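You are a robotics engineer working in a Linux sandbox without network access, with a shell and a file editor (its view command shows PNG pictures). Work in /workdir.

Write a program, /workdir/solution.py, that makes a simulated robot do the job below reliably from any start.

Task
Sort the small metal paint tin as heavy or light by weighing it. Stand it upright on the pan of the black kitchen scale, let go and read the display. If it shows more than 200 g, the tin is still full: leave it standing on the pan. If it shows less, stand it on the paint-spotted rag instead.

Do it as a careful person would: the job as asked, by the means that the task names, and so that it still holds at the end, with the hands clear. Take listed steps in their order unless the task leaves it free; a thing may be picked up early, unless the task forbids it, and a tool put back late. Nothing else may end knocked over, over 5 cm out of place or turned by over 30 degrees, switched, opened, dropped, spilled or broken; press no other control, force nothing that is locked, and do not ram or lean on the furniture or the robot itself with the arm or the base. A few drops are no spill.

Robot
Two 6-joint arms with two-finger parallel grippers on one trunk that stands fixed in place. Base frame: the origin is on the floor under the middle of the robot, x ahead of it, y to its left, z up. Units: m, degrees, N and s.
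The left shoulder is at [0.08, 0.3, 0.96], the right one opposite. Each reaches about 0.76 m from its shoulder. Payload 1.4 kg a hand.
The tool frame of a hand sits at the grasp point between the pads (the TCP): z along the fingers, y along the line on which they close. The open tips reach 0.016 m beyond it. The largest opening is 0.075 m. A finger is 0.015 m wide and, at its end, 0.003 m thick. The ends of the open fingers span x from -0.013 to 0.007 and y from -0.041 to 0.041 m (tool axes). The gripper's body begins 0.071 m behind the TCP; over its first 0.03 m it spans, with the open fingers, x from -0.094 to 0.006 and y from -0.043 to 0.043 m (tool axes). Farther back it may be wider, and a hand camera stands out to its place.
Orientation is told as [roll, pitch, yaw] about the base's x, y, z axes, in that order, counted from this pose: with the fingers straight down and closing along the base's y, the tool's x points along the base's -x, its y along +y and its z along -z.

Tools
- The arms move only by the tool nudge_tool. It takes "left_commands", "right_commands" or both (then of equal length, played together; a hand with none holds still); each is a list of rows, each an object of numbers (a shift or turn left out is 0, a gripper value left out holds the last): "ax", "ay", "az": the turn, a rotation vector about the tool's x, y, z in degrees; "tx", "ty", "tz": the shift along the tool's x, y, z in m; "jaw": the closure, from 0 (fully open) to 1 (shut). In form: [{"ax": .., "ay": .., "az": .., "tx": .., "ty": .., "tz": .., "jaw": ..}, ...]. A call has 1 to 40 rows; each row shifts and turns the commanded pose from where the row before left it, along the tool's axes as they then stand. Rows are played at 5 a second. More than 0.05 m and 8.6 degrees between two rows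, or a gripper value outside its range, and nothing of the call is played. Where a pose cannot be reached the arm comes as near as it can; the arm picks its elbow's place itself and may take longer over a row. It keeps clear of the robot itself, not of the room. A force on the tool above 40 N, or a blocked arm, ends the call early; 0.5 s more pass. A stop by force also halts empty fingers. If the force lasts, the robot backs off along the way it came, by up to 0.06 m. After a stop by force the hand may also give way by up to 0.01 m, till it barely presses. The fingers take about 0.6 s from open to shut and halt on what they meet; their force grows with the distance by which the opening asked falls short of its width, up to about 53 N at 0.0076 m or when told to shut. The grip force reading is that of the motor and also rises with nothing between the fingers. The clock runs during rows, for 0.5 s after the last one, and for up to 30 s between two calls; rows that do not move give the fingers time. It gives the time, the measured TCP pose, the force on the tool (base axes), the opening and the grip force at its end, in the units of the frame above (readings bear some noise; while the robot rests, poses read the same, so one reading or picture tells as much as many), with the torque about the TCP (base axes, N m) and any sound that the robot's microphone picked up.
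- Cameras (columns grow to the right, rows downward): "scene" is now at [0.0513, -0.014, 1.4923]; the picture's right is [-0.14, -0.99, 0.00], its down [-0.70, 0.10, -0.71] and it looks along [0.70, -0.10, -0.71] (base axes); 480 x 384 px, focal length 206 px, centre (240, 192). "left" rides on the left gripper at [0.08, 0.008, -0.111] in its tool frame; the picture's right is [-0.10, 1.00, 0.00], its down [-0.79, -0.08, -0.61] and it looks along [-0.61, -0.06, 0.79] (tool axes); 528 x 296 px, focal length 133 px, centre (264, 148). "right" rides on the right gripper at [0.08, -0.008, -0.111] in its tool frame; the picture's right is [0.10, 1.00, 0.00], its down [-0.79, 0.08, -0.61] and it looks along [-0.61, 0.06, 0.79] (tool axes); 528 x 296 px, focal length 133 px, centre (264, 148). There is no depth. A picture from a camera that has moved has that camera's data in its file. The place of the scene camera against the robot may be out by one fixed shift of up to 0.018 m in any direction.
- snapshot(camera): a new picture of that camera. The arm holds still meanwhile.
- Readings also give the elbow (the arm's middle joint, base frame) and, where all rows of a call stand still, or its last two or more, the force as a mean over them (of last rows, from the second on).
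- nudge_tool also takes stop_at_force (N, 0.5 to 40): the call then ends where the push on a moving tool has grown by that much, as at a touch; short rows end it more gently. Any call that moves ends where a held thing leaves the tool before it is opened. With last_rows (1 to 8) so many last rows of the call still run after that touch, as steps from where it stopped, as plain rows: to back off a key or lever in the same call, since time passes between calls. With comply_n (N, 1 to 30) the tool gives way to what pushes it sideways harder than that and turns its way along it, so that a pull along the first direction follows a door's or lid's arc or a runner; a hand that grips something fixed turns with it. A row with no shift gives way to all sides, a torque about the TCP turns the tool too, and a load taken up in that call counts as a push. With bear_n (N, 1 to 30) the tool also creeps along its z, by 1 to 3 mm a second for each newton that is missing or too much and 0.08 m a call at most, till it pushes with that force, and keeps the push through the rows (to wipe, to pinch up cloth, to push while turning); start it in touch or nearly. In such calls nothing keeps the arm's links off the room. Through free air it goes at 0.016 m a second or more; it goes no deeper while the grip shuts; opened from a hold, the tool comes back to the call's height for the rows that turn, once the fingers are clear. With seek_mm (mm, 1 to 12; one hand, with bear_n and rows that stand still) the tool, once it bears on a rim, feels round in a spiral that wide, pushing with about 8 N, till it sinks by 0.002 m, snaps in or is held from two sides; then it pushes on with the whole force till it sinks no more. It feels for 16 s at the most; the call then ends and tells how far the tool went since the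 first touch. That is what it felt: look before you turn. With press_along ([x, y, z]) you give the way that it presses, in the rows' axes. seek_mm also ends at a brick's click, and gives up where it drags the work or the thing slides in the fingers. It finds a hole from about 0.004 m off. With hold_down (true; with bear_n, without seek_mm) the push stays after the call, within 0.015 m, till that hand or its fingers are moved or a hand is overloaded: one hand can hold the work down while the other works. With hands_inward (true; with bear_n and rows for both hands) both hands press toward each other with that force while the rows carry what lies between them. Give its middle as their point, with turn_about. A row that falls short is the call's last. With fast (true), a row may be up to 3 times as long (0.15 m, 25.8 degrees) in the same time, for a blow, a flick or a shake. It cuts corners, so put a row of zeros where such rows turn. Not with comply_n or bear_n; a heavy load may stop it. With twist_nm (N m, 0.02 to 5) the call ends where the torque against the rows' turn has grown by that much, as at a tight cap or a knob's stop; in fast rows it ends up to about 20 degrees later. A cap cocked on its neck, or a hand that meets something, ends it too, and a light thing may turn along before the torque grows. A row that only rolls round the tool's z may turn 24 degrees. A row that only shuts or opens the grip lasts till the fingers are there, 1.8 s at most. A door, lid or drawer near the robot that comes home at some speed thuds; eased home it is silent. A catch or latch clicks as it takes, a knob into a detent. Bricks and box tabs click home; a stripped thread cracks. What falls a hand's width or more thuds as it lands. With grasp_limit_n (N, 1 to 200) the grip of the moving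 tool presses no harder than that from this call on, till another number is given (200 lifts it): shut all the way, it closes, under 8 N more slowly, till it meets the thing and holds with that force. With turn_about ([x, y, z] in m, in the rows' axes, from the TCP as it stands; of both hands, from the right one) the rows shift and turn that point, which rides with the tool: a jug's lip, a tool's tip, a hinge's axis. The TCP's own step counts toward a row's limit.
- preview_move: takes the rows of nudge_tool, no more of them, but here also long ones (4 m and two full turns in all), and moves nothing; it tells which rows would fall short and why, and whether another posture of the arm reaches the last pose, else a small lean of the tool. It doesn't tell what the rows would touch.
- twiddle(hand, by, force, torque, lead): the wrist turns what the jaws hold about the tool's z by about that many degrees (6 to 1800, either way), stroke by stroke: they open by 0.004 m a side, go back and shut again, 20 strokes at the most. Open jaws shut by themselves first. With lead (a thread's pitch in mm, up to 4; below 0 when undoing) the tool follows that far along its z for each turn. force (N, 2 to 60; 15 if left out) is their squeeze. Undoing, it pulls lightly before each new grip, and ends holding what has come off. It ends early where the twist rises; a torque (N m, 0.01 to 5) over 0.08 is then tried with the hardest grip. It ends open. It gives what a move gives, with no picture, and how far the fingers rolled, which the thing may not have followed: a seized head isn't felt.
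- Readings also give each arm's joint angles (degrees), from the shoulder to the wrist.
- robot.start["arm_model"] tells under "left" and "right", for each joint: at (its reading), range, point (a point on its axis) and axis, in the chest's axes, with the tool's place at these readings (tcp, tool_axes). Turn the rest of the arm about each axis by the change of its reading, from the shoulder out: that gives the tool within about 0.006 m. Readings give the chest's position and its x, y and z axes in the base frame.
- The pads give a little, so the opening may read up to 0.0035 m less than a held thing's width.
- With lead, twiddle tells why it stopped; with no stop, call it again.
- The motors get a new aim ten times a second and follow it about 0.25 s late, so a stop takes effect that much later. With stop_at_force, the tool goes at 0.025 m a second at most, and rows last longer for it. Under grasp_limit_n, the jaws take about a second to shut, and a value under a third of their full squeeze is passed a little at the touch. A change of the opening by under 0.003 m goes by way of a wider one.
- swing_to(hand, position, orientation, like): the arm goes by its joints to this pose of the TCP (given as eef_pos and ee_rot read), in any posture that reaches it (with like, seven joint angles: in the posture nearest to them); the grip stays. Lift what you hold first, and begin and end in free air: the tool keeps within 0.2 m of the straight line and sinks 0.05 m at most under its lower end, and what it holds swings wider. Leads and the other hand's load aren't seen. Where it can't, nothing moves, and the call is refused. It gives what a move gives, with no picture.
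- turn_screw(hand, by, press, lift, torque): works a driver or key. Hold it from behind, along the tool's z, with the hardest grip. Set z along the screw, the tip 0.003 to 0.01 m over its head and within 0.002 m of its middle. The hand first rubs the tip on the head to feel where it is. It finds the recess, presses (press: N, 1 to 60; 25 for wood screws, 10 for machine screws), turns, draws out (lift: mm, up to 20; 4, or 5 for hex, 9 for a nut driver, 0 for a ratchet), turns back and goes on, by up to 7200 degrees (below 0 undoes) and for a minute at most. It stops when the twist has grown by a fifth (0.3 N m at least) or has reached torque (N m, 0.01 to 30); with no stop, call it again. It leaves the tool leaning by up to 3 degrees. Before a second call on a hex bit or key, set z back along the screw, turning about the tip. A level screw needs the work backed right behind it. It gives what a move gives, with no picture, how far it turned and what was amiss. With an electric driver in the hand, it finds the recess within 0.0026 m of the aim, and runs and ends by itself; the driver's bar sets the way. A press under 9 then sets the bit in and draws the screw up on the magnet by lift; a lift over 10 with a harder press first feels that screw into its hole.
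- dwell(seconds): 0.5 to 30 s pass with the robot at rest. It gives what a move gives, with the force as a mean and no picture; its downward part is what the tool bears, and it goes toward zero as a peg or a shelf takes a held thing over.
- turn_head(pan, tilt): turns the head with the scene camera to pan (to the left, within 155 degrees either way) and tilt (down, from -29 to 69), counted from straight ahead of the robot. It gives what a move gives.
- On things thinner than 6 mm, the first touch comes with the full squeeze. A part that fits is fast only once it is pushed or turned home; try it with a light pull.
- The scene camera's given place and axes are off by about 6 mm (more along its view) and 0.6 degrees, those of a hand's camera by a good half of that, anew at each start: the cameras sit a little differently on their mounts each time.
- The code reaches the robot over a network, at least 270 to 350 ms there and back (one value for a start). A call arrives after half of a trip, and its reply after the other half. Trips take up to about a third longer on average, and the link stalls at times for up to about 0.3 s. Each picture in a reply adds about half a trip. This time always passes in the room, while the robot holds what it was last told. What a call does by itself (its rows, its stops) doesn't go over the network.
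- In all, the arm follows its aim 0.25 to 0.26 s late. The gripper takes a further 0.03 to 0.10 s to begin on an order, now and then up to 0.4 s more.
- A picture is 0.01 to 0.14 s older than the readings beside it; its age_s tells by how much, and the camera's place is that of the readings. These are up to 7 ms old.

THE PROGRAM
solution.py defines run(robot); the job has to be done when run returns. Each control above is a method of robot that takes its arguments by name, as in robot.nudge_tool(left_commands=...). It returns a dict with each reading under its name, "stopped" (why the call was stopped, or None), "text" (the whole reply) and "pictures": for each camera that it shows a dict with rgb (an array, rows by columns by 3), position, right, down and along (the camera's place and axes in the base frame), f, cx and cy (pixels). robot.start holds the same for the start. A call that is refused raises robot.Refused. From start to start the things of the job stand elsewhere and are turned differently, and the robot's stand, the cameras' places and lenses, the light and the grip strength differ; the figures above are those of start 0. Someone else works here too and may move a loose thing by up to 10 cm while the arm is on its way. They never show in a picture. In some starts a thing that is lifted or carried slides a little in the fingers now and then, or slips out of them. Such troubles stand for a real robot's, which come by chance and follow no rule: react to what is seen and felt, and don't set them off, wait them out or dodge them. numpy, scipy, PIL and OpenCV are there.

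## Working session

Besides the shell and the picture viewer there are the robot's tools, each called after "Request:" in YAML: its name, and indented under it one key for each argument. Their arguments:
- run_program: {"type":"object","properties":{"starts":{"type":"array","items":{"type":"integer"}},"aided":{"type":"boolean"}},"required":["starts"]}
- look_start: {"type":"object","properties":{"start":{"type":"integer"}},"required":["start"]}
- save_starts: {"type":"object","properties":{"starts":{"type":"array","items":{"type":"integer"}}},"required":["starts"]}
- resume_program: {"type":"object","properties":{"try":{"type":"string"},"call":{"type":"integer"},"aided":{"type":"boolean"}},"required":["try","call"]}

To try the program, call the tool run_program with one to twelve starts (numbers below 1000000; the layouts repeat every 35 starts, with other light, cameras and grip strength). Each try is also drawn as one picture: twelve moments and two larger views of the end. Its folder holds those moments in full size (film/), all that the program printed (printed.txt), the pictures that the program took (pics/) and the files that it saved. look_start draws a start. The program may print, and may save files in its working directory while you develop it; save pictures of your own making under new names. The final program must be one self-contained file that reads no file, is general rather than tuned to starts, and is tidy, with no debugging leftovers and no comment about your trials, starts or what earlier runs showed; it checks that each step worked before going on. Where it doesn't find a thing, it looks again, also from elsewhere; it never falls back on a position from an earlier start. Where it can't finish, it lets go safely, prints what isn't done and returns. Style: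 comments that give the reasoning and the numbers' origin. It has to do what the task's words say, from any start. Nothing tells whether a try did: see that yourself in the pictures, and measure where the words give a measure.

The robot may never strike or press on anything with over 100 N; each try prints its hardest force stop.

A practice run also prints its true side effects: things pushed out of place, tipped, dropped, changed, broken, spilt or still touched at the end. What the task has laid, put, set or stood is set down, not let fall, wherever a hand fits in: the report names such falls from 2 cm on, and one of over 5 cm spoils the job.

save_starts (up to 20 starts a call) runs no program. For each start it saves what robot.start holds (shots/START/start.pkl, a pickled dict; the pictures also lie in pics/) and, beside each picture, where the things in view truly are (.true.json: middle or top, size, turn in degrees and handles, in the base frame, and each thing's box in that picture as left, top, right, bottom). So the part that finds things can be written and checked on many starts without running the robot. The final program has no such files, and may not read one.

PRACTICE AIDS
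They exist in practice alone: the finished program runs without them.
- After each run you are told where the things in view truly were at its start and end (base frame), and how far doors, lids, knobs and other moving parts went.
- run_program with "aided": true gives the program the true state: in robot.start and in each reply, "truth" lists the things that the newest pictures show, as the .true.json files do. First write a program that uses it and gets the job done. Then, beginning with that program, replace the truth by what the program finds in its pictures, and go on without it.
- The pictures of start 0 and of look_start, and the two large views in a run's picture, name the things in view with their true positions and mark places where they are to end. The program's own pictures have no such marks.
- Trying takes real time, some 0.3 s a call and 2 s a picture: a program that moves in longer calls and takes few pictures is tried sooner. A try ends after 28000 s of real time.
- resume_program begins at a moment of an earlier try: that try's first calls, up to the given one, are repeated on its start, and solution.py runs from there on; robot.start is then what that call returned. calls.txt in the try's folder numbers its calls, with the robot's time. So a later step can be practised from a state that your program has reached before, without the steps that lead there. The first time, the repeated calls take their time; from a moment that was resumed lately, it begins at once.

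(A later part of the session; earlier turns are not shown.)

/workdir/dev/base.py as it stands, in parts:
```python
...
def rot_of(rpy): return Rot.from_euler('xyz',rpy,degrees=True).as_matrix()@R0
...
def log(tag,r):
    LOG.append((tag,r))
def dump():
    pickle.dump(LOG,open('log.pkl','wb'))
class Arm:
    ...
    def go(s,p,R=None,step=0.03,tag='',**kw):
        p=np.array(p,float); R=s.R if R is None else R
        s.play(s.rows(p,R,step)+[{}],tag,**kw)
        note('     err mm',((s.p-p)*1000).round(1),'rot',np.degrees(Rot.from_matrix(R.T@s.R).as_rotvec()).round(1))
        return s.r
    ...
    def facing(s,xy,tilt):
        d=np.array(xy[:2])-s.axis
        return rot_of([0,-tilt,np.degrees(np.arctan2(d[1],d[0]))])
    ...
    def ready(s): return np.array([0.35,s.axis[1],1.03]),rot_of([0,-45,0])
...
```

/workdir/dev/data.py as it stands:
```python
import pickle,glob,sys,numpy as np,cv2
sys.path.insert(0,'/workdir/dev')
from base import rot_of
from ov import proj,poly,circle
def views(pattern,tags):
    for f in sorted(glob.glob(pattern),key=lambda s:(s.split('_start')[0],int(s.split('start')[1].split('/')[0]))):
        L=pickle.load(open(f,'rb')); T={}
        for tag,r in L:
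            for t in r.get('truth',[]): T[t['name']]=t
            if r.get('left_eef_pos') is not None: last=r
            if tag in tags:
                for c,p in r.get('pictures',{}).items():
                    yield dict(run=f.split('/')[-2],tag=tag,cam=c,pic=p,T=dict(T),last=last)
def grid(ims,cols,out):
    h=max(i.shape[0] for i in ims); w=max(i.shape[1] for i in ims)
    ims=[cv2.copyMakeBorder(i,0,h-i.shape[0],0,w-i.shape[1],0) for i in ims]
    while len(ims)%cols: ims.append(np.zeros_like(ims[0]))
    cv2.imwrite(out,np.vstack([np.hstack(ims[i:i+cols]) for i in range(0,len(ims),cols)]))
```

View /workdir/view/a.png

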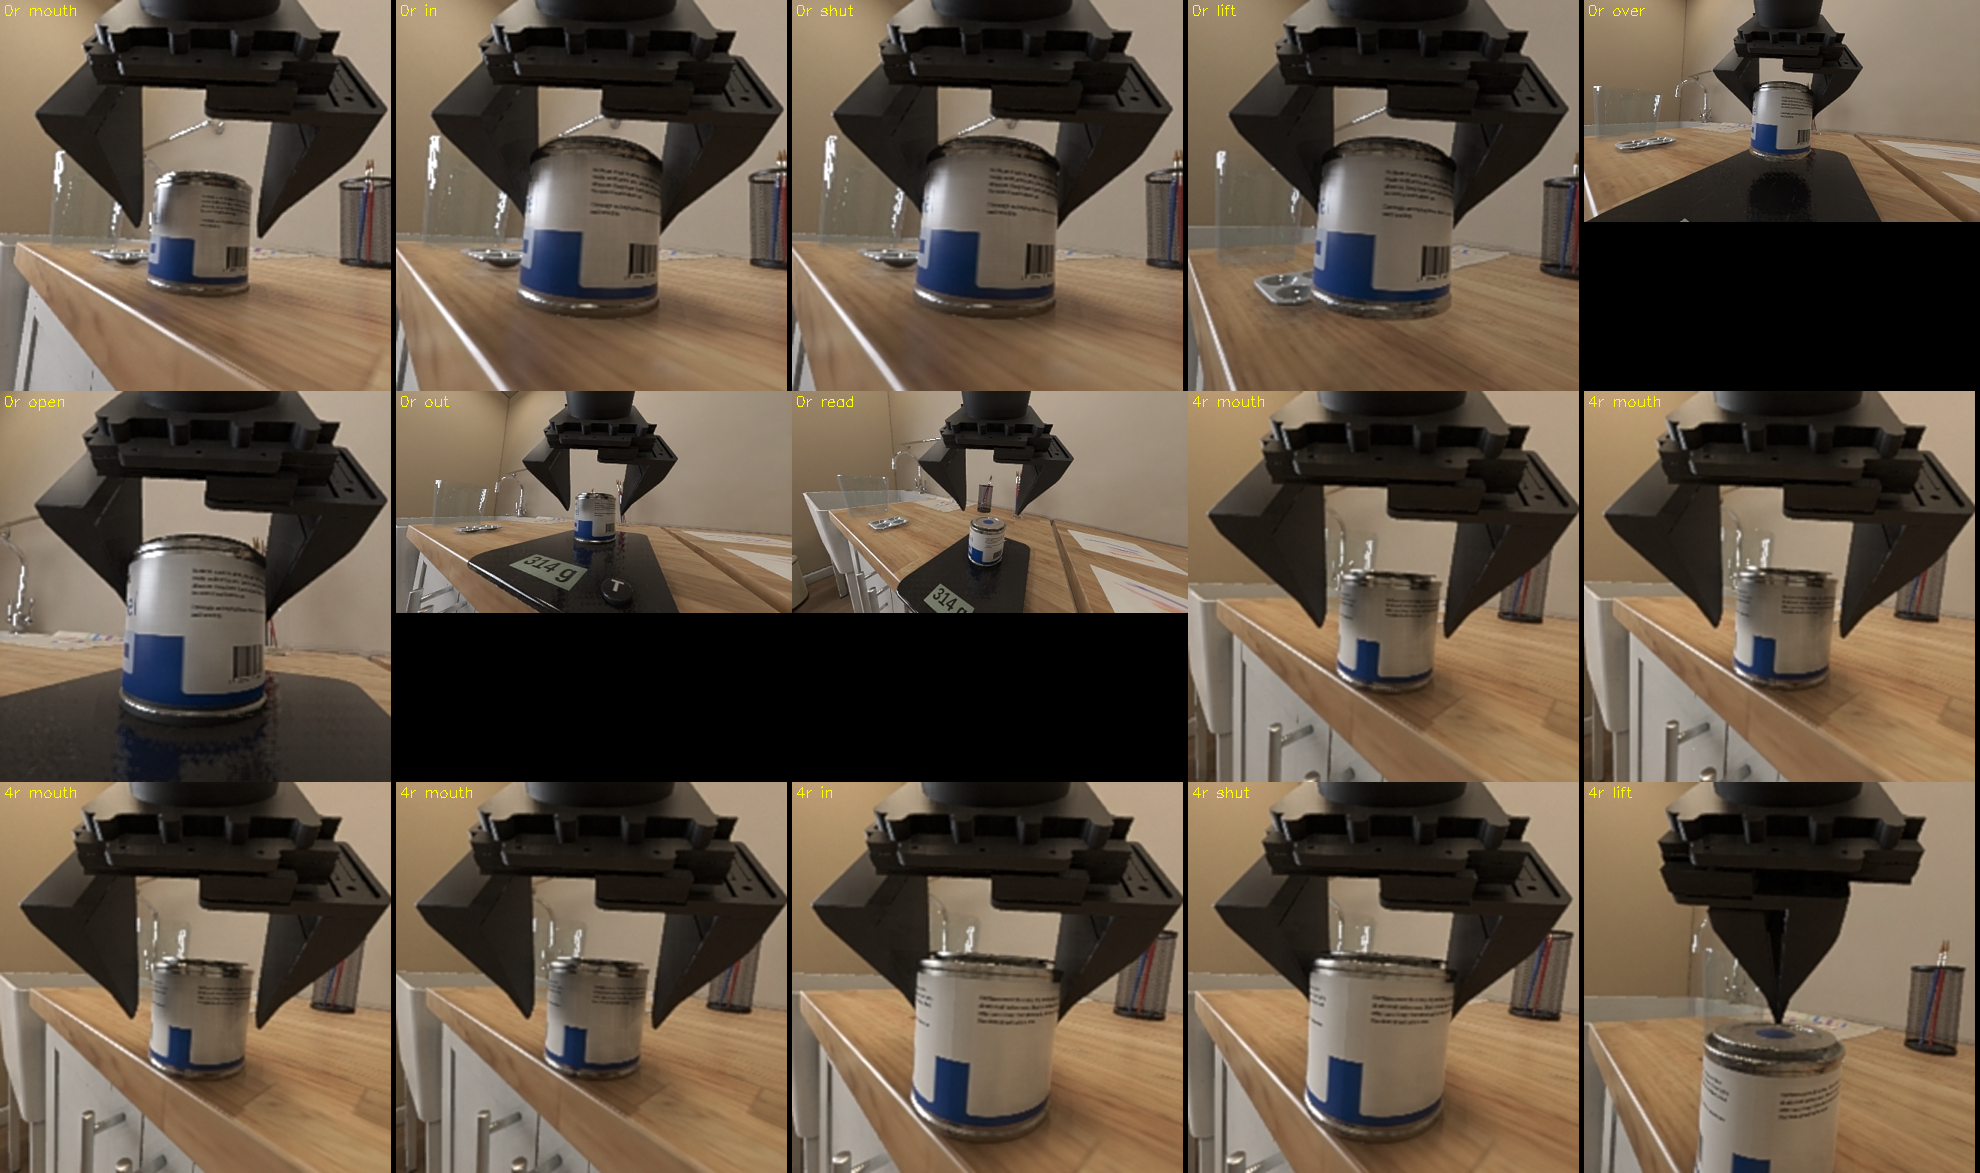

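```bash
cd /workdir; grep stopped runs/007_start4/notes.txt | sed 's/.*stopped/stopped/'; cat > dev/kin.py <<'E'
import numpy as np
from scipy.spatial.transform import Rotation as Rot
class Kin:
    def __init__(s,m,chest=(0,0,.96)):
        k=[0,1,3,4,5,6]; s.k=k
        s.at=np.array(m['at'])[k]; s.pt=np.array(m['point'])[k]+chest; s.ax=np.array(m['axis'])[k]; s.ax/=np.linalg.norm(s.ax,axis=1)[:,None]
        s.tcp=np.array(m['tcp'])+chest; s.R=Rot.from_matrix(np.array(m['tool_axes']).T).as_matrix()
    def fk(s,q):
        R=np.eye(3); t=np.zeros(3); P=[];A=[]
        for p,a,d in zip(s.pt,s.ax,np.radians(q-s.at)):
            P.append(R@p+t); A.append(R@a); Q=Rot.from_rotvec(a*d).as_matrix(); t=t+R@(p-Q@p); R=R@Q
        p=R@s.tcp+t; A=np.array(A)
        return p,R@s.R,np.vstack([np.cross(A,p-np.array(P)).T,A.T])
    def ik(s,p,R,q):
        q=np.array(q,float)
        for _ in range(30):
            p0,R0,J=s.fk(q); e=np.r_[p-p0,Rot.from_matrix(R@R0.T).as_rotvec()]
            if np.abs(e).max()<1e-6: break
            q+=np.degrees(np.linalg.solve(J.T@J+1e-5*np.eye(6),J.T@e))
        return q
E
python3 - <<'E'
import sys; sys.path.insert(0,'/workdir/dev')
from data import *; from kin import *
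np.set_printoptions(suppress=True,precision=2,linewidth=150)
for f in ('007_start0','007_start4','006_start9','006_start15'):
    L=pickle.load(open(f'/workdir/runs/{f}/log.pkl','rb'))
    for side in ('left','right'):
        K=Kin(L[0][1]['arm_model'][side]); E=[]
        for tag,r in L:
            if side+'_eef_pos' in r:
                p,R,_=K.fk(np.array(r[side+'_joint angles'])[K.k]); E.append(np.r_[(p-r[side+'_eef_pos'])*1000,np.degrees(Rot.from_matrix(R@rot_of(r[side+'_ee_rot']).T).as_rotvec())])
        print(f,side,np.mean(E,0),np.std(E,0),np.abs(E).max(0))
E
cat > dev/proxy.py <<'E'


# ---------------- development harness (never part of the final program) ----------------
import pickle as _pickle, builtins as _b, traceback as _tb
_LOG=[]
class _Proxy:
    def __init__(s,robot): s._r=robot; s.start=robot.start; s.Refused=robot.Refused; _LOG.append(('start',{},robot.start))
    def __getattr__(s,name):
        def call(**kw):
            import sys
            fr=sys._getframe(1); st=[]
            while fr and len(st)<5: st.append(fr.f_code.co_name); fr=fr.f_back
            r=getattr(s._r,name)(**kw); _LOG.append((name,dict(kw,_stack=st),r)); return r
        return call
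_run=run
def run(robot):
    try: _run(_Proxy(robot))
    finally: _pickle.dump(_LOG,open('calls.pkl','wb'))
E
cat > dev/e4.py <<'E'
def run(robot):
    rng=np.random.default_rng(1)
    for side in ('left','right'):
        a=Arm(robot,side); a.go(*a.ready(),tag='ready')
        sg=-1 if side=='left' else 1
        cur=np.array([.40,.3,1.06,52])
        for i in range(26):
            if i%2: cur=np.array([rng.uniform(.42,.62),rng.uniform(.3,.5),rng.uniform(1.05,1.08),rng.uniform(50,58)])
            else: cur=cur+rng.standard_normal(4)*[.01,.015,.008,1]*(rng.random(4)<.6)
            xy=a.axis+cur[0]*np.array([np.cos(cur[1]),sg*np.sin(cur[1])])
            a.go([*xy,cur[2]],a.facing(xy,cur[3]),step=.02)
        a.go(*a.ready(),tag='ready')
E
cat dev/base.py dev/e4.py dev/proxy.py > solution.py
```

```text
stopped in row 2 (right hand): the held thing left the tool; the commanded pose is now the measured one []
stopped in row 1 (right hand): the held thing left the tool; the commanded pose is now the measured one []
007_start0 left [-0.08 -0.13  0.03 -0.03 -0.01  0.04] [0.15 0.19 0.24 0.03 0.06 0.03] [0.41 0.43 0.47 0.08 0.1  0.1 ]
007_start0 right [-0.    0.08 -0.06  0.01  0.01  0.02] [0.26 0.27 0.33 0.05 0.05 0.06] [0.61 0.83 0.66 0.1  0.11 0.14]
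007_start4 left [-0.01  0.04 -0.12 -0.    0.01 -0.03] [0.2  0.09 0.16 0.   0.03 0.02] [0.48 0.3  0.39 0.   0.1  0.13]
007_start4 right [-0.01 -0.01  0.14  0.   -0.01  0.01] [0.27 0.26 0.35 0.04 0.05 0.05] [0.69 0.66 0.86 0.11 0.13 0.12]
006_start9 left [-0.11 -0.14  0.04  0.04  0.01 -0.05] [0.19 0.11 0.25 0.03 0.05 0.03] [0.5  0.45 0.59 0.07 0.1  0.1 ]
006_start9 right [ 0.14 -0.02 -0.05  0.01  0.02  0.  ] [0.09 0.2  0.27 0.03 0.05 0.04] [0.24 0.41 0.48 0.07 0.1  0.07]
006_start15 left [ 0.03 -0.06 -0.04 -0.01 -0.    0.02] [0.21 0.22 0.3  0.04 0.05 0.07] [0.51 0.38 0.7  0.07 0.1  0.12]
006_start15 right [-0.08 -0.12  0.14  0.    0.02 -0.  ] [0.13 0.11 0.26 0.   0.04 0.05] [0.44 0.28 0.45 0.   0.09 0.06]
```

Request:
run_program:
  starts: [5,7,16]
  aided: true

```text
start 5: the program ran to its end; ended at 92 s after 56 calls; force stops 0; side effects: none; picture: runs/008_start5/film.png
truly, at the start (base frame, m): small enamel tin middle [0.6, 0.185, 0.905], turned -6.0 degrees; kitchen scale pan top [0.621, -0.04, 0.888], turned -90.0 degrees; paint palette middle [0.583, 0.3, 0.875], turned 0.0 degrees; kitchen scale tare button middle [0.517, -0.095, 0.889], slid to -0.0 (shut 0.0, open 0.002); lid middle [0.6, 0.185, 0.943], turned -6.0 degrees; painted sheet middle [0.63, -0.36, 0.87], its own corners [[0.696, -0.47, 0.87], [0.711, -0.26, 0.871], [0.564, -0.25, 0.87], [0.549, -0.46, 0.87]], 100% lying open; measuring jug middle [0.583, 0.48, 0.942], turned 90.0 degrees; kitchen scale middle [0.603, -0.04, 0.879], turned -90.0 degrees; top drawer middle [0.694, -0.52, 0.744], slid to 0.0 (shut 0.0, open 0.445); left cupboard door middle [0.509, 0.399, 0.491], turned to 0.0 degrees (shut 0.0, open 108.0)
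truly, at the end (base frame, m): small enamel tin middle [0.6, 0.185, 0.905], turned -6.0 degrees; kitchen scale pan top [0.621, -0.04, 0.888], turned -90.0 degrees; paint palette middle [0.583, 0.3, 0.875], turned 0.0 degrees; lid middle [0.6, 0.185, 0.943], turned -6.0 degrees; kitchen scale tare button middle [0.517, -0.095, 0.889], slid to -0.0 (shut 0.0, open 0.002); measuring jug middle [0.583, 0.48, 0.942], turned 90.0 degrees; painted sheet middle [0.63, -0.36, 0.87], its own corners [[0.696, -0.47, 0.87], [0.711, -0.26, 0.871], [0.564, -0.25, 0.87], [0.549, -0.46, 0.87]], 100% lying open; kitchen scale middle [0.603, -0.04, 0.879], turned -90.0 degrees
truly, parts that move: kitchen scale tare button slides from 0 (shut) to 2 (open) mm: -0 at the start, -0 to -0 on the way, -0 at the end; top drawer slides from 0 (shut) to 445 (open) mm: 0 at the start, 0 to 0 on the way, 0 at the end; left cupboard door turns from 0 (shut) to 108 (open) degrees: 0 at the start, 0 to 0 on the way, 0 at the end

start 7: the program ran to its end; ended at 91 s after 56 calls; force stops 0; side effects: none; picture: runs/008_start7/film.png
truly, at the start (base frame, m): small enamel tin middle [0.553, 0.121, 0.905], turned 2.0 degrees; kitchen scale pan top [0.573, -0.04, 0.888], turned -90.0 degrees; paint palette middle [0.535, 0.3, 0.875], turned 0.0 degrees; kitchen scale tare button middle [0.469, -0.095, 0.889], slid to -0.0 (shut 0.0, open 0.002); measuring jug middle [0.535, 0.48, 0.942], turned 90.0 degrees; painted sheet middle [0.63, -0.36, 0.87], its own corners [[0.696, -0.47, 0.87], [0.711, -0.26, 0.871], [0.564, -0.25, 0.87], [0.549, -0.46, 0.87]], 100% lying open; lid middle [0.553, 0.121, 0.943], turned 2.0 degrees; kitchen scale middle [0.555, -0.04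, 0.879], turned -90.0 degrees; top drawer middle [0.694, -0.52, 0.744], slid to 0.0 (shut 0.0, open 0.445); left cupboard door middle [0.509, 0.399, 0.491], turned to 0.0 degrees (shut 0.0, open 108.0)
truly, at the end (base frame, m): small enamel tin middle [0.553, 0.121, 0.905], turned 2.0 degrees; kitchen scale pan top [0.573, -0.04, 0.888], turned -90.0 degrees; paint palette middle [0.535, 0.3, 0.875], turned 0.0 degrees; measuring jug middle [0.535, 0.48, 0.942], turned 90.0 degrees; kitchen scale tare button middle [0.469, -0.095, 0.889], slid to -0.0 (shut 0.0, open 0.002); lid middle [0.553, 0.121, 0.943], turned 2.0 degrees; painted sheet middle [0.63, -0.36, 0.87], its own corners [[0.696, -0.47, 0.87], [0.711, -0.26, 0.871], [0.564, -0.25, 0.87], [0.549, -0.46, 0.87]], 100% lying open; kitchen scale middle [0.555, -0.04, 0.879], turned -90.0 degrees
truly, parts that move: kitchen scale tare button slides from 0 (shut) to 2 (open) mm: -0 at the start, -0 to -0 on the way, -0 at the end; top drawer slides from 0 (shut) to 445 (open) mm: 0 at the start, 0 to 0 on the way, 0 at the end; left cupboard door turns from 0 (shut) to 108 (open) degrees: 0 at the start, 0 to 0 on the way, 0 at the end

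start 16: the program ran to its end; ended at 95 s after 56 calls; force stops 0; side effects: none; picture: runs/008_start16/film.png
truly, at the start (base frame, m): small enamel tin middle [0.6, 0.11, 0.905], turned -110.0 degrees; kitchen scale pan top [0.589, -0.04, 0.888], turned -90.0 degrees; paint palette middle [0.551, 0.3, 0.875], turned 0.0 degrees; kitchen scale tare button middle [0.485, -0.095, 0.889], slid to -0.0 (shut 0.0, open 0.002); painted sheet middle [0.63, -0.36, 0.87], its own corners [[0.696, -0.47, 0.87], [0.711, -0.26, 0.871], [0.564, -0.25, 0.87], [0.549, -0.46, 0.87]], 100% lying open; measuring jug middle [0.551, 0.48, 0.942], turned 90.0 degrees; lid middle [0.6, 0.11, 0.943], turned -110.0 degrees; kitchen scale middle [0.571, -0.04, 0.879], turned -90.0 degrees; top drawer middle [0.694, -0.52, 0.744], slid to 0.0 (shut 0.0, open 0.445); left cupboard door middle [0.509, 0.399, 0.491], turned to 0.0 degrees (shut 0.0, open 108.0)
truly, at the end (base frame, m): small enamel tin middle [0.6, 0.11, 0.905], turned -110.0 degrees; kitchen scale pan top [0.589, -0.04, 0.888], turned -90.0 degrees; paint palette middle [0.551, 0.3, 0.875], turned 0.0 degrees; measuring jug middle [0.551, 0.48, 0.942], turned 90.0 degrees; kitchen scale tare button middle [0.485, -0.095, 0.889], slid to -0.0 (shut 0.0, open 0.002); lid middle [0.6, 0.11, 0.943], turned -110.0 degrees; painted sheet middle [0.63, -0.36, 0.87], its own corners [[0.696, -0.47, 0.87], [0.711, -0.26, 0.871], [0.564, -0.25, 0.87], [0.549, -0.46, 0.87]], 100% lying open; kitchen scale middle [0.571, -0.04, 0.879], turned -90.0 degrees
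truly, parts that move: kitchen scale tare button slides from 0 (shut) to 2 (open) mm: -0 at the start, -0 to -0 on the way, -0 at the end; top drawer slides from 0 (shut) to 445 (open) mm: 0 at the start, 0 to 0 on the way, 0 at the end; left cupboard door turns from 0 (shut) to 108 (open) degrees: 0 at the start, 0 to 0 on the way, 0 at the end
```

```bash
cd /workdir; ls; ls dev runs; cat dev/base.py; cat dev/kin.py; cat dev/proxy.py; cat dev/e4.py
```

```text
dev
pics
runs
shots
solution.py
start0
view
dev:
base.py
data.py
e1.py
e2.py
e3.py
e4.py
fing.py
kin.py
mont.py
ov.py
proxy.py
summ.py
t1.py
t2.py
topdown.py
vis.py

runs:
003_start1
004_start3
005_start0
006_start1
006_start11
006_start14
006_start15
006_start2
006_start4
006_start6
006_start9
007_start0
007_start4
008_start16
008_start5
008_start7
import numpy as np, cv2, pickle
from scipy.spatial.transform import Rotation as Rot
R0=np.diag([-1.,1.,-1.])
def rot_of(rpy): return Rot.from_euler('xyz',rpy,degrees=True).as_matrix()@R0
LOG=[]
def note(*a): print(*a,file=open('notes.txt','a'))
def say(*a): note('##',*a)
def log(tag,r):
    LOG.append((tag,r))
def dump():
    pickle.dump(LOG,open('log.pkl','wb'))
class Arm:
    def __init__(s,robot,side):
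        s.robot=robot; s.side=side; s.r=robot.start
        s.axis=np.array([0.06,0.3 if side=='left' else -0.3])
    @property
    def p(s): return np.array(s.r[s.side+'_eef_pos'])
    @property
    def R(s): return rot_of(s.r[s.side+'_ee_rot'])
    def rows(s,p,R,step=0.03,turn=7.5):
        Q=s.R
        rv=Rot.from_matrix(Q.T@R).as_rotvec()
        n=int(max(1,np.ceil(np.linalg.norm(p-s.p)/step),np.ceil(np.degrees(np.linalg.norm(rv))/turn)))
        out=[]; dp=(p-s.p)/n
        for i in range(n):
            t=Q.T@dp; a=np.degrees(rv/n)
            out.append(dict(tx=float(t[0]),ty=float(t[1]),tz=float(t[2]),ax=float(a[0]),ay=float(a[1]),az=float(a[2])))
            Q=Q@Rot.from_rotvec(rv/n).as_matrix()
        return out
    def go(s,p,R=None,step=0.03,tag='',**kw):
        p=np.array(p,float); R=s.R if R is None else R
        s.play(s.rows(p,R,step)+[{}],tag,**kw)
        note('     err mm',((s.p-p)*1000).round(1),'rot',np.degrees(Rot.from_matrix(R.T@s.R).as_rotvec()).round(1))
        return s.r
    def play(s,rows,tag='',**kw):
        s.r=s.robot.nudge_tool(**{s.side+'_commands':rows},**kw)
        note(tag,'t',s.r['clock'],'p',s.p,s.r[s.side+'_ee_rot'],'F',s.r[s.side+'_wrist_force'],'w',s.r[s.side+'_grip_width'],s.r[s.side+'_gripper_force'],s.r[s.side+'_joint angles'],s.r['stopped'],[l for l in s.r['text'].split('\n') if 'reach' in l or 'sound' in l or 'heard' in l])
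        log(tag,s.r)
        return s.r
    def snap(s,cam=None,tag='snap'):
        r=s.robot.snapshot(camera=cam or s.side); log(tag,r); return r
    def facing(s,xy,tilt):
        d=np.array(xy[:2])-s.axis
        return rot_of([0,-tilt,np.degrees(np.arctan2(d[1],d[0]))])
    def out(s,xy):
        d=np.append(np.array(xy[:2])-s.axis,0); return d/np.linalg.norm(d)
    def ready(s): return np.array([0.35,s.axis[1],1.03]),rot_of([0,-45,0])
def truth(r,name):
    return [x for x in r['truth'] if x['name']==name][0]
import numpy as np
from scipy.spatial.transform import Rotation as Rot
class Kin:
    def __init__(s,m,chest=(0,0,.96)):
        k=[0,1,3,4,5,6]; s.k=k
        s.at=np.array(m['at'])[k]; s.pt=np.array(m['point'])[k]+chest; s.ax=np.array(m['axis'])[k]; s.ax/=np.linalg.norm(s.ax,axis=1)[:,None]
        s.tcp=np.array(m['tcp'])+chest; s.R=Rot.from_matrix(np.array(m['tool_axes']).T).as_matrix()
    def fk(s,q):
        R=np.eye(3); t=np.zeros(3); P=[];A=[]
        for p,a,d in zip(s.pt,s.ax,np.radians(q-s.at)):
            P.append(R@p+t); A.append(R@a); Q=Rot.from_rotvec(a*d).as_matrix(); t=t+R@(p-Q@p); R=R@Q
        p=R@s.tcp+t; A=np.array(A)
        return p,R@s.R,np.vstack([np.cross(A,p-np.array(P)).T,A.T])
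    def ik(s,p,R,q):
        q=np.array(q,float)
        for _ in range(30):
            p0,R0,J=s.fk(q); e=np.r_[p-p0,Rot.from_matrix(R@R0.T).as_rotvec()]
            if np.abs(e).max()<1e-6: break
            q+=np.degrees(np.linalg.solve(J.T@J+1e-5*np.eye(6),J.T@e))
        return q


# ---------------- development harness (never part of the final program) ----------------
import pickle as _pickle, builtins as _b, traceback as _tb
_LOG=[]
class _Proxy:
    def __init__(s,robot): s._r=robot; s.start=robot.start; s.Refused=robot.Refused; _LOG.append(('start',{},robot.start))
    def __getattr__(s,name):
        def call(**kw):
            import sys
            fr=sys._getframe(1); st=[]
            while fr and len(st)<5: st.append(fr.f_code.co_name); fr=fr.f_back
            r=getattr(s._r,name)(**kw); _LOG.append((name,dict(kw,_stack=st),r)); return r
        return call
_run=run
def run(robot):
    try: _run(_Proxy(robot))
    finally: _pickle.dump(_LOG,open('calls.pkl','wb'))
def run(robot):
    rng=np.random.default_rng(1)
    for side in ('left','right'):
        a=Arm(robot,side); a.go(*a.ready(),tag='ready')
        sg=-1 if side=='left' else 1
        cur=np.array([.40,.3,1.06,52])
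        for i in range(26):
            if i%2: cur=np.array([rng.uniform(.42,.62),rng.uniform(.3,.5),rng.uniform(1.05,1.08),rng.uniform(50,58)])
            else: cur=cur+rng.standard_normal(4)*[.01,.015,.008,1]*(rng.random(4)<.6)
            xy=a.axis+cur[0]*np.array([np.cos(cur[1]),sg*np.sin(cur[1])])
            a.go([*xy,cur[2]],a.facing(xy,cur[3]),step=.02)
        a.go(*a.ready(),tag='ready')
```

```bash
cd /workdir; cat dev/vis.py; cat dev/e3.py; cat dev/data.py; nproc; free -g
```

```text
import numpy as np, cv2
UP=np.array([0.,0.,1.])
def unit(v): return v/np.linalg.norm(v,axis=-1,keepdims=True)
def climb(score,start,spread,rounds=8,n=300,first=None):
    rng=np.random.default_rng(0); best=np.array(start,float); spread=np.array(spread,float)
    for k in range(rounds):
        trials=best+spread*rng.standard_normal((first if first and k==0 else n,len(best))); trials[0]=best
        top=trials[np.argsort(-score(trials))[:n//12]]
        best=top[:5].mean(0) if k else top[0]; spread=0.7*top.std(0)+0.3*spread
    return best,float(score(best[None])[0])
FINGER=np.array([[-.0423,.0375,-.04],[-.0085,.0375,.012],[.006,.0404,.014],[.006,.045,-.012],[.006,.052,-.0285]])
def mount(c):
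    s=1 if c=='left' else -1
    return np.array([0.0805,s*0.008,-0.1105]),np.array([[-s*0.0975,0.9952,0],[-0.7869,-s*0.0772,-0.6123],[-0.6093,-s*0.0597,0.7907]])
class View:
    def __init__(s,pic,shift=None,side=None):
        s.rgb=pic['rgb']; s.f=pic['f']; s.c=np.array([pic['cx'],pic['cy']])
        s.eye=np.array(pic['position']); s.axes=np.array([pic['right'],pic['down'],pic['along']])
        im=cv2.GaussianBlur(s.rgb.astype('f4'),(0,0),0.6)+20
        s.lum=np.log(im.mean(2)); s.warm=np.log(im[...,0]/im[...,2])
        free=np.ones(s.lum.shape,'f4')
        if side:
            at,ax=mount(side); s.R=s.axes.T@ax; s.tcp=s.eye-s.R@at
            s.eye=s.eye+s.R@shift
            half=np.vstack([[[-.055,.0375,-.06]],FINGER,[[.006,.066,-.06],[-.02,.05,-.10]]])
            polys=[half,half*[1,-1,1],np.array([[-.03,.06,-.06],[-.03,-.06,-.06],[-.03,-.06,-.16],[-.03,.06,-.16]])]
            for P in polys: cv2.fillPoly(free,[np.round((s.pixel(s.tcp+P@s.R.T)-.5)*8).astype('i4')],0,shift=3)
        s.feat=np.dstack([s.lum,s.warm,free])
    def pixel(s,X):
        d=(X-s.eye)@s.axes.T
        return s.c+s.f*d[...,:2]/np.maximum(d[...,2:],1e-3)
    def at(s,uv,im=None):
        uv=(uv-.5).astype('f4')
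        return cv2.remap(s.feat if im is None else im,uv,None,cv2.INTER_LINEAR)
def calib(pic,side):
    at,ax=mount(side); lum=cv2.GaussianBlur(pic['rgb'].astype('f4').mean(2),(0,0),0.7)
    def score(sh):
        tot=0
        for s in (1,-1):
            d=(FINGER*[1,s,1]-at-sh[:,None])@ax.T; uv=np.array([pic['cx'],pic['cy']])-.5+pic['f']*d[...,:2]/d[...,2:]
            for a,b,n in ((0,1,14),(2,3,8),(3,4,12)):
                t=np.linspace(.05,.95,n)[:,None]; d=uv[:,b]-uv[:,a]; P=uv[:,a,None]+t*d[:,None]
                nrm=1.3*s*unit(np.stack([d[:,1],-d[:,0]],-1))[:,None]
                g=lambda q:cv2.remap(lum,q.astype('f4'),None,cv2.INTER_LINEAR)
                tot=tot+np.tanh((g(P+nrm)-g(P-nrm))/80).sum(1)
        return tot/68
    return climb(score,[0,0,0],[.004]*3)
PROF=dict(r=0.035,z1=0.005,z2=0.065,top=0.075,dot=0.011)
def tin_parts(view,foot,axis,w=1.2,P=PROF,draw=None):
    to=view.eye-foot; h=(to*axis).sum(1,keepdims=True); flat=to-h*axis; d=np.linalg.norm(flat,axis=1,keepdims=True)
    e1=flat/d; e2=np.cross(axis,e1)
    def pts(phi,z,r):
        phi,z,r=[a[...,None] for a in np.broadcast_arrays(phi,z,r)]
        return foot[:,None]+z*axis[:,None]+r*(np.cos(phi)*e1[:,None]+np.sin(phi)*e2[:,None])
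    def step(X,out):
        a=view.pixel(X); b=view.pixel(X+1e-3*out); n=w*unit(b-a+1e-9)
        if draw is not None: draw.append(a[0])
        i,o=view.at(a-n),view.at(a+n)
        return (o-i)[...,0],(o-i)[...,1],np.minimum(i[...,2],o[...,2])
    one=np.ones((len(foot),1)); ax=axis[:,None]
    tan=np.arccos(np.minimum(P['r']/d,.9)); z=np.linspace(.008,.062,12)*one
    S={}
    for sg in (1,-1):
        X=pts(sg*tan,z,P['r']); dl,dw,ok=step(X,X-pts(sg*tan,z,0.)) 
        S['side%d'%sg]=(np.tanh(np.hypot(dl,2*np.maximum(dw,0))/.45)*ok).mean(1)
    arc=np.linspace(-.85,.85,14)*tan
    dl,dw,ok=step(pts(arc,P['z1'],P['r']),-ax); S['stripe']=(np.tanh(dw/.5)*ok).mean(1)
    dl,dw,ok=step(pts(arc,P['z2'],P['r']),ax); S['top']=(np.tanh(-dl/.4)*ok).mean(1)
    seen=np.clip((h-P['top'])/d/0.25,0,1)[:,0]
    ring=np.linspace(0,2*np.pi,9)[:-1]*one
    c=view.at(view.pixel(pts(ring,P['top'],P['dot']*.4))); o=view.at(view.pixel(pts(ring,P['top'],P['dot']*1.7)))
    if draw is not None: draw.append(view.pixel(pts(ring,P['top'],P['dot']))[0]); draw.append(view.pixel(pts(np.linspace(0,6.28,30)*one,P['top'],.0355))[0]); draw.append(view.pixel(pts(arc,0,.036))[0])
    S['dot']=seen*(np.tanh((o-c)[...,1]/.5)*c[...,2]).mean(1)
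    return S
def tin_score(view,foot,axis,w=1.2,P=PROF):
    S=tin_parts(view,foot,axis,w,P)
    return S['side1']+S['side-1']+S['stripe']+S['top']+0.7*S['dot']
def fit_tin(view,guess,spread=.02,P=PROF):
    axis=lambda q:unit(np.c_[q[:,3:5],np.ones(len(q))])
    def sc(w): return lambda q:tin_score(view,q[:,:3],axis(q),w,P)-0.03*((q[:,3:5]/.06)**2).sum(1)
    q,_=climb(sc(2.2),np.r_[guess,0,0],[spread]*3+[.02]*2,5,first=6000)
    q,s=climb(sc(1.2),q,[.003]*3+[.025]*2,10)
    return q[:3],axis(q[None])[0],s
def run(robot):
    try: work(robot)
    finally: dump()
def settle(a,p,R,tol=(.004,.001,.003),n=6,tag='settle'):
    for i in range(n):
        y=a.R[:,1]*[1,1,0]; y=unit(y); B=np.array([np.cross(y,UP),y,UP]); e=B@(p-a.p); e[np.abs(e)<tol]=0
        if not e.any(): break
        a.go(a.p+e@B,a.R,tag=tag)
def work(robot):
    log('start',robot.start)
    A={k:Arm(robot,k) for k in ('left','right')}
    for a in A.values(): a.go(*a.ready(),tag='ready')
    log('head',robot.turn_head(pan=5,tilt=45))
    r=A['left'].snap('scene',tag='scene')
    pan=np.array(truth(r,'kitchen scale pan')['top']); tin=np.array(truth(r,'small enamel tin')['centre'])
    a=min(A.values(),key=lambda a:max(np.linalg.norm(q[:2]-a.axis) for q in (pan,tin)))
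    far=max(np.linalg.norm(q[:2]-a.axis) for q in (pan,tin))
    tilt=50 if far<0.645 else 58
    sh=calib(robot.start['pictures'][a.side],a.side)[0]
    foot=np.array([tin[0],tin[1],.88])
    def look(tag,spread):
        r=a.snap(tag=tag); V=View(r['pictures'][a.side],sh,a.side)
        f,ax,s=fit_tin(V,foot,spread); y=V.R[:,1]; B=np.array([unit(np.cross(y,UP)),y,UP])
        t=truth(r,'small enamel tin')
        say(tag,'rel',(B@(f-V.tcp)*1000).round(1),'ax',np.degrees(B@ax)[:2].round(1),round(s,2),'true',t['centre'],t['tilt'],'tcp',V.tcp.round(4),'F',a.r[a.side+'_wrist_force'])
        return f+a.p-V.tcp,ax
    R=a.facing(foot,tilt); d=a.out(foot)
    a.go(foot-0.13*d+[0,0,0.14],R,tag='above'); foot,ax=look('above',.015)
    for back,tag in ((.075,'near'),(.04,'mouth')):
        d=a.out(foot); R=a.facing(foot,tilt); lean=(ax@R[:,1])*R[:,1]
        R=Rot.from_rotvec(np.cross(UP,lean)).as_matrix()@R
        a.go(foot-back*d+.047*ax,R,tag=tag,step=.015)
        settle(a,foot-back*d+.047*ax,R)
        for k in range(4):
            foot,ax=look(tag,.004)
            g=foot-back*d+.047*ax
            if abs((g-a.p)@R[:,1])<.0012 and abs(g[2]-a.p[2])<.004: break
            settle(a,g,R)
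    a.go(a.p+d*((foot-a.p)@d+.008),tag='in',step=.006); foot,ax=look('in',.004)
    a.play([{'jaw':1}],tag='shut',grasp_limit_n=30); say('shut',a.r[a.side+'_grip_width'],a.r[a.side+'_gripper_force']); look('shut',.003)
    z0=a.p[2]; g=a.p+[0,0,.035]; a.go(g,tag='lift',step=.01); settle(a,g,a.R); foot[2]+=.035; look('lift',.003)
    d2=a.out(pan); R2=Rot.from_rotvec(UP*np.arcsin(np.cross(d,d2)[2])).as_matrix()@a.R
    g=np.array([pan[0],pan[1],g[2]+.003])-.005*d2; a.go(g,R2,tag='carry',step=.02); foot=a.p-[0,0,.047]-.008*d2; look('carry',.003); settle(a,g,R2);  foot=a.p-[0,0,.047]-.008*d2; look('over',.003); a.snap('scene',tag='scene2')
    for k in range(7):
        a.go(a.p-[0,0,.006],tag='down',step=.003); foot=a.p-[0,0,.047]-.008*d2; look('down',.002)
    a.play([{'jaw':0}],tag='open'); look('open',.003)
    a.go(a.p-.06*d2+[0,0,.015],tag='out',step=.01); look('out',.004)
    a.go(a.p-.01*d2+[0,0,.06],a.facing(pan,40),tag='read',step=.02); look('read',.004)
    a.go(*a.ready(),tag='ready'); a.snap('scene',tag='scene3')
import pickle,glob,sys,numpy as np,cv2
sys.path.insert(0,'/workdir/dev')
from base import rot_of
from ov import proj,poly,circle
def views(pattern,tags):
    for f in sorted(glob.glob(pattern),key=lambda s:(s.split('_start')[0],int(s.split('start')[1].split('/')[0]))):
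        L=pickle.load(open(f,'rb')); T={}
        for tag,r in L:
            for t in r.get('truth',[]): T[t['name']]=t
            if r.get('left_eef_pos') is not None: last=r
            if tag in tags:
                for c,p in r.get('pictures',{}).items():
                    yield dict(run=f.split('/')[-2],tag=tag,cam=c,pic=p,T=dict(T),last=last)
def grid(ims,cols,out):
    h=max(i.shape[0] for i in ims); w=max(i.shape[1] for i in ims)
    ims=[cv2.copyMakeBorder(i,0,h-i.shape[0],0,w-i.shape[1],0) for i in ims]
    while len(ims)%cols: ims.append(np.zeros_like(ims[0]))
    cv2.imwrite(out,np.vstack([np.hstack(ims[i:i+cols]) for i in range(0,len(ims),cols)]))
2
               total        used        free      shared  buff/cache   available
Mem:               3           0           3           0           0           3
Swap:              0           0           0
```

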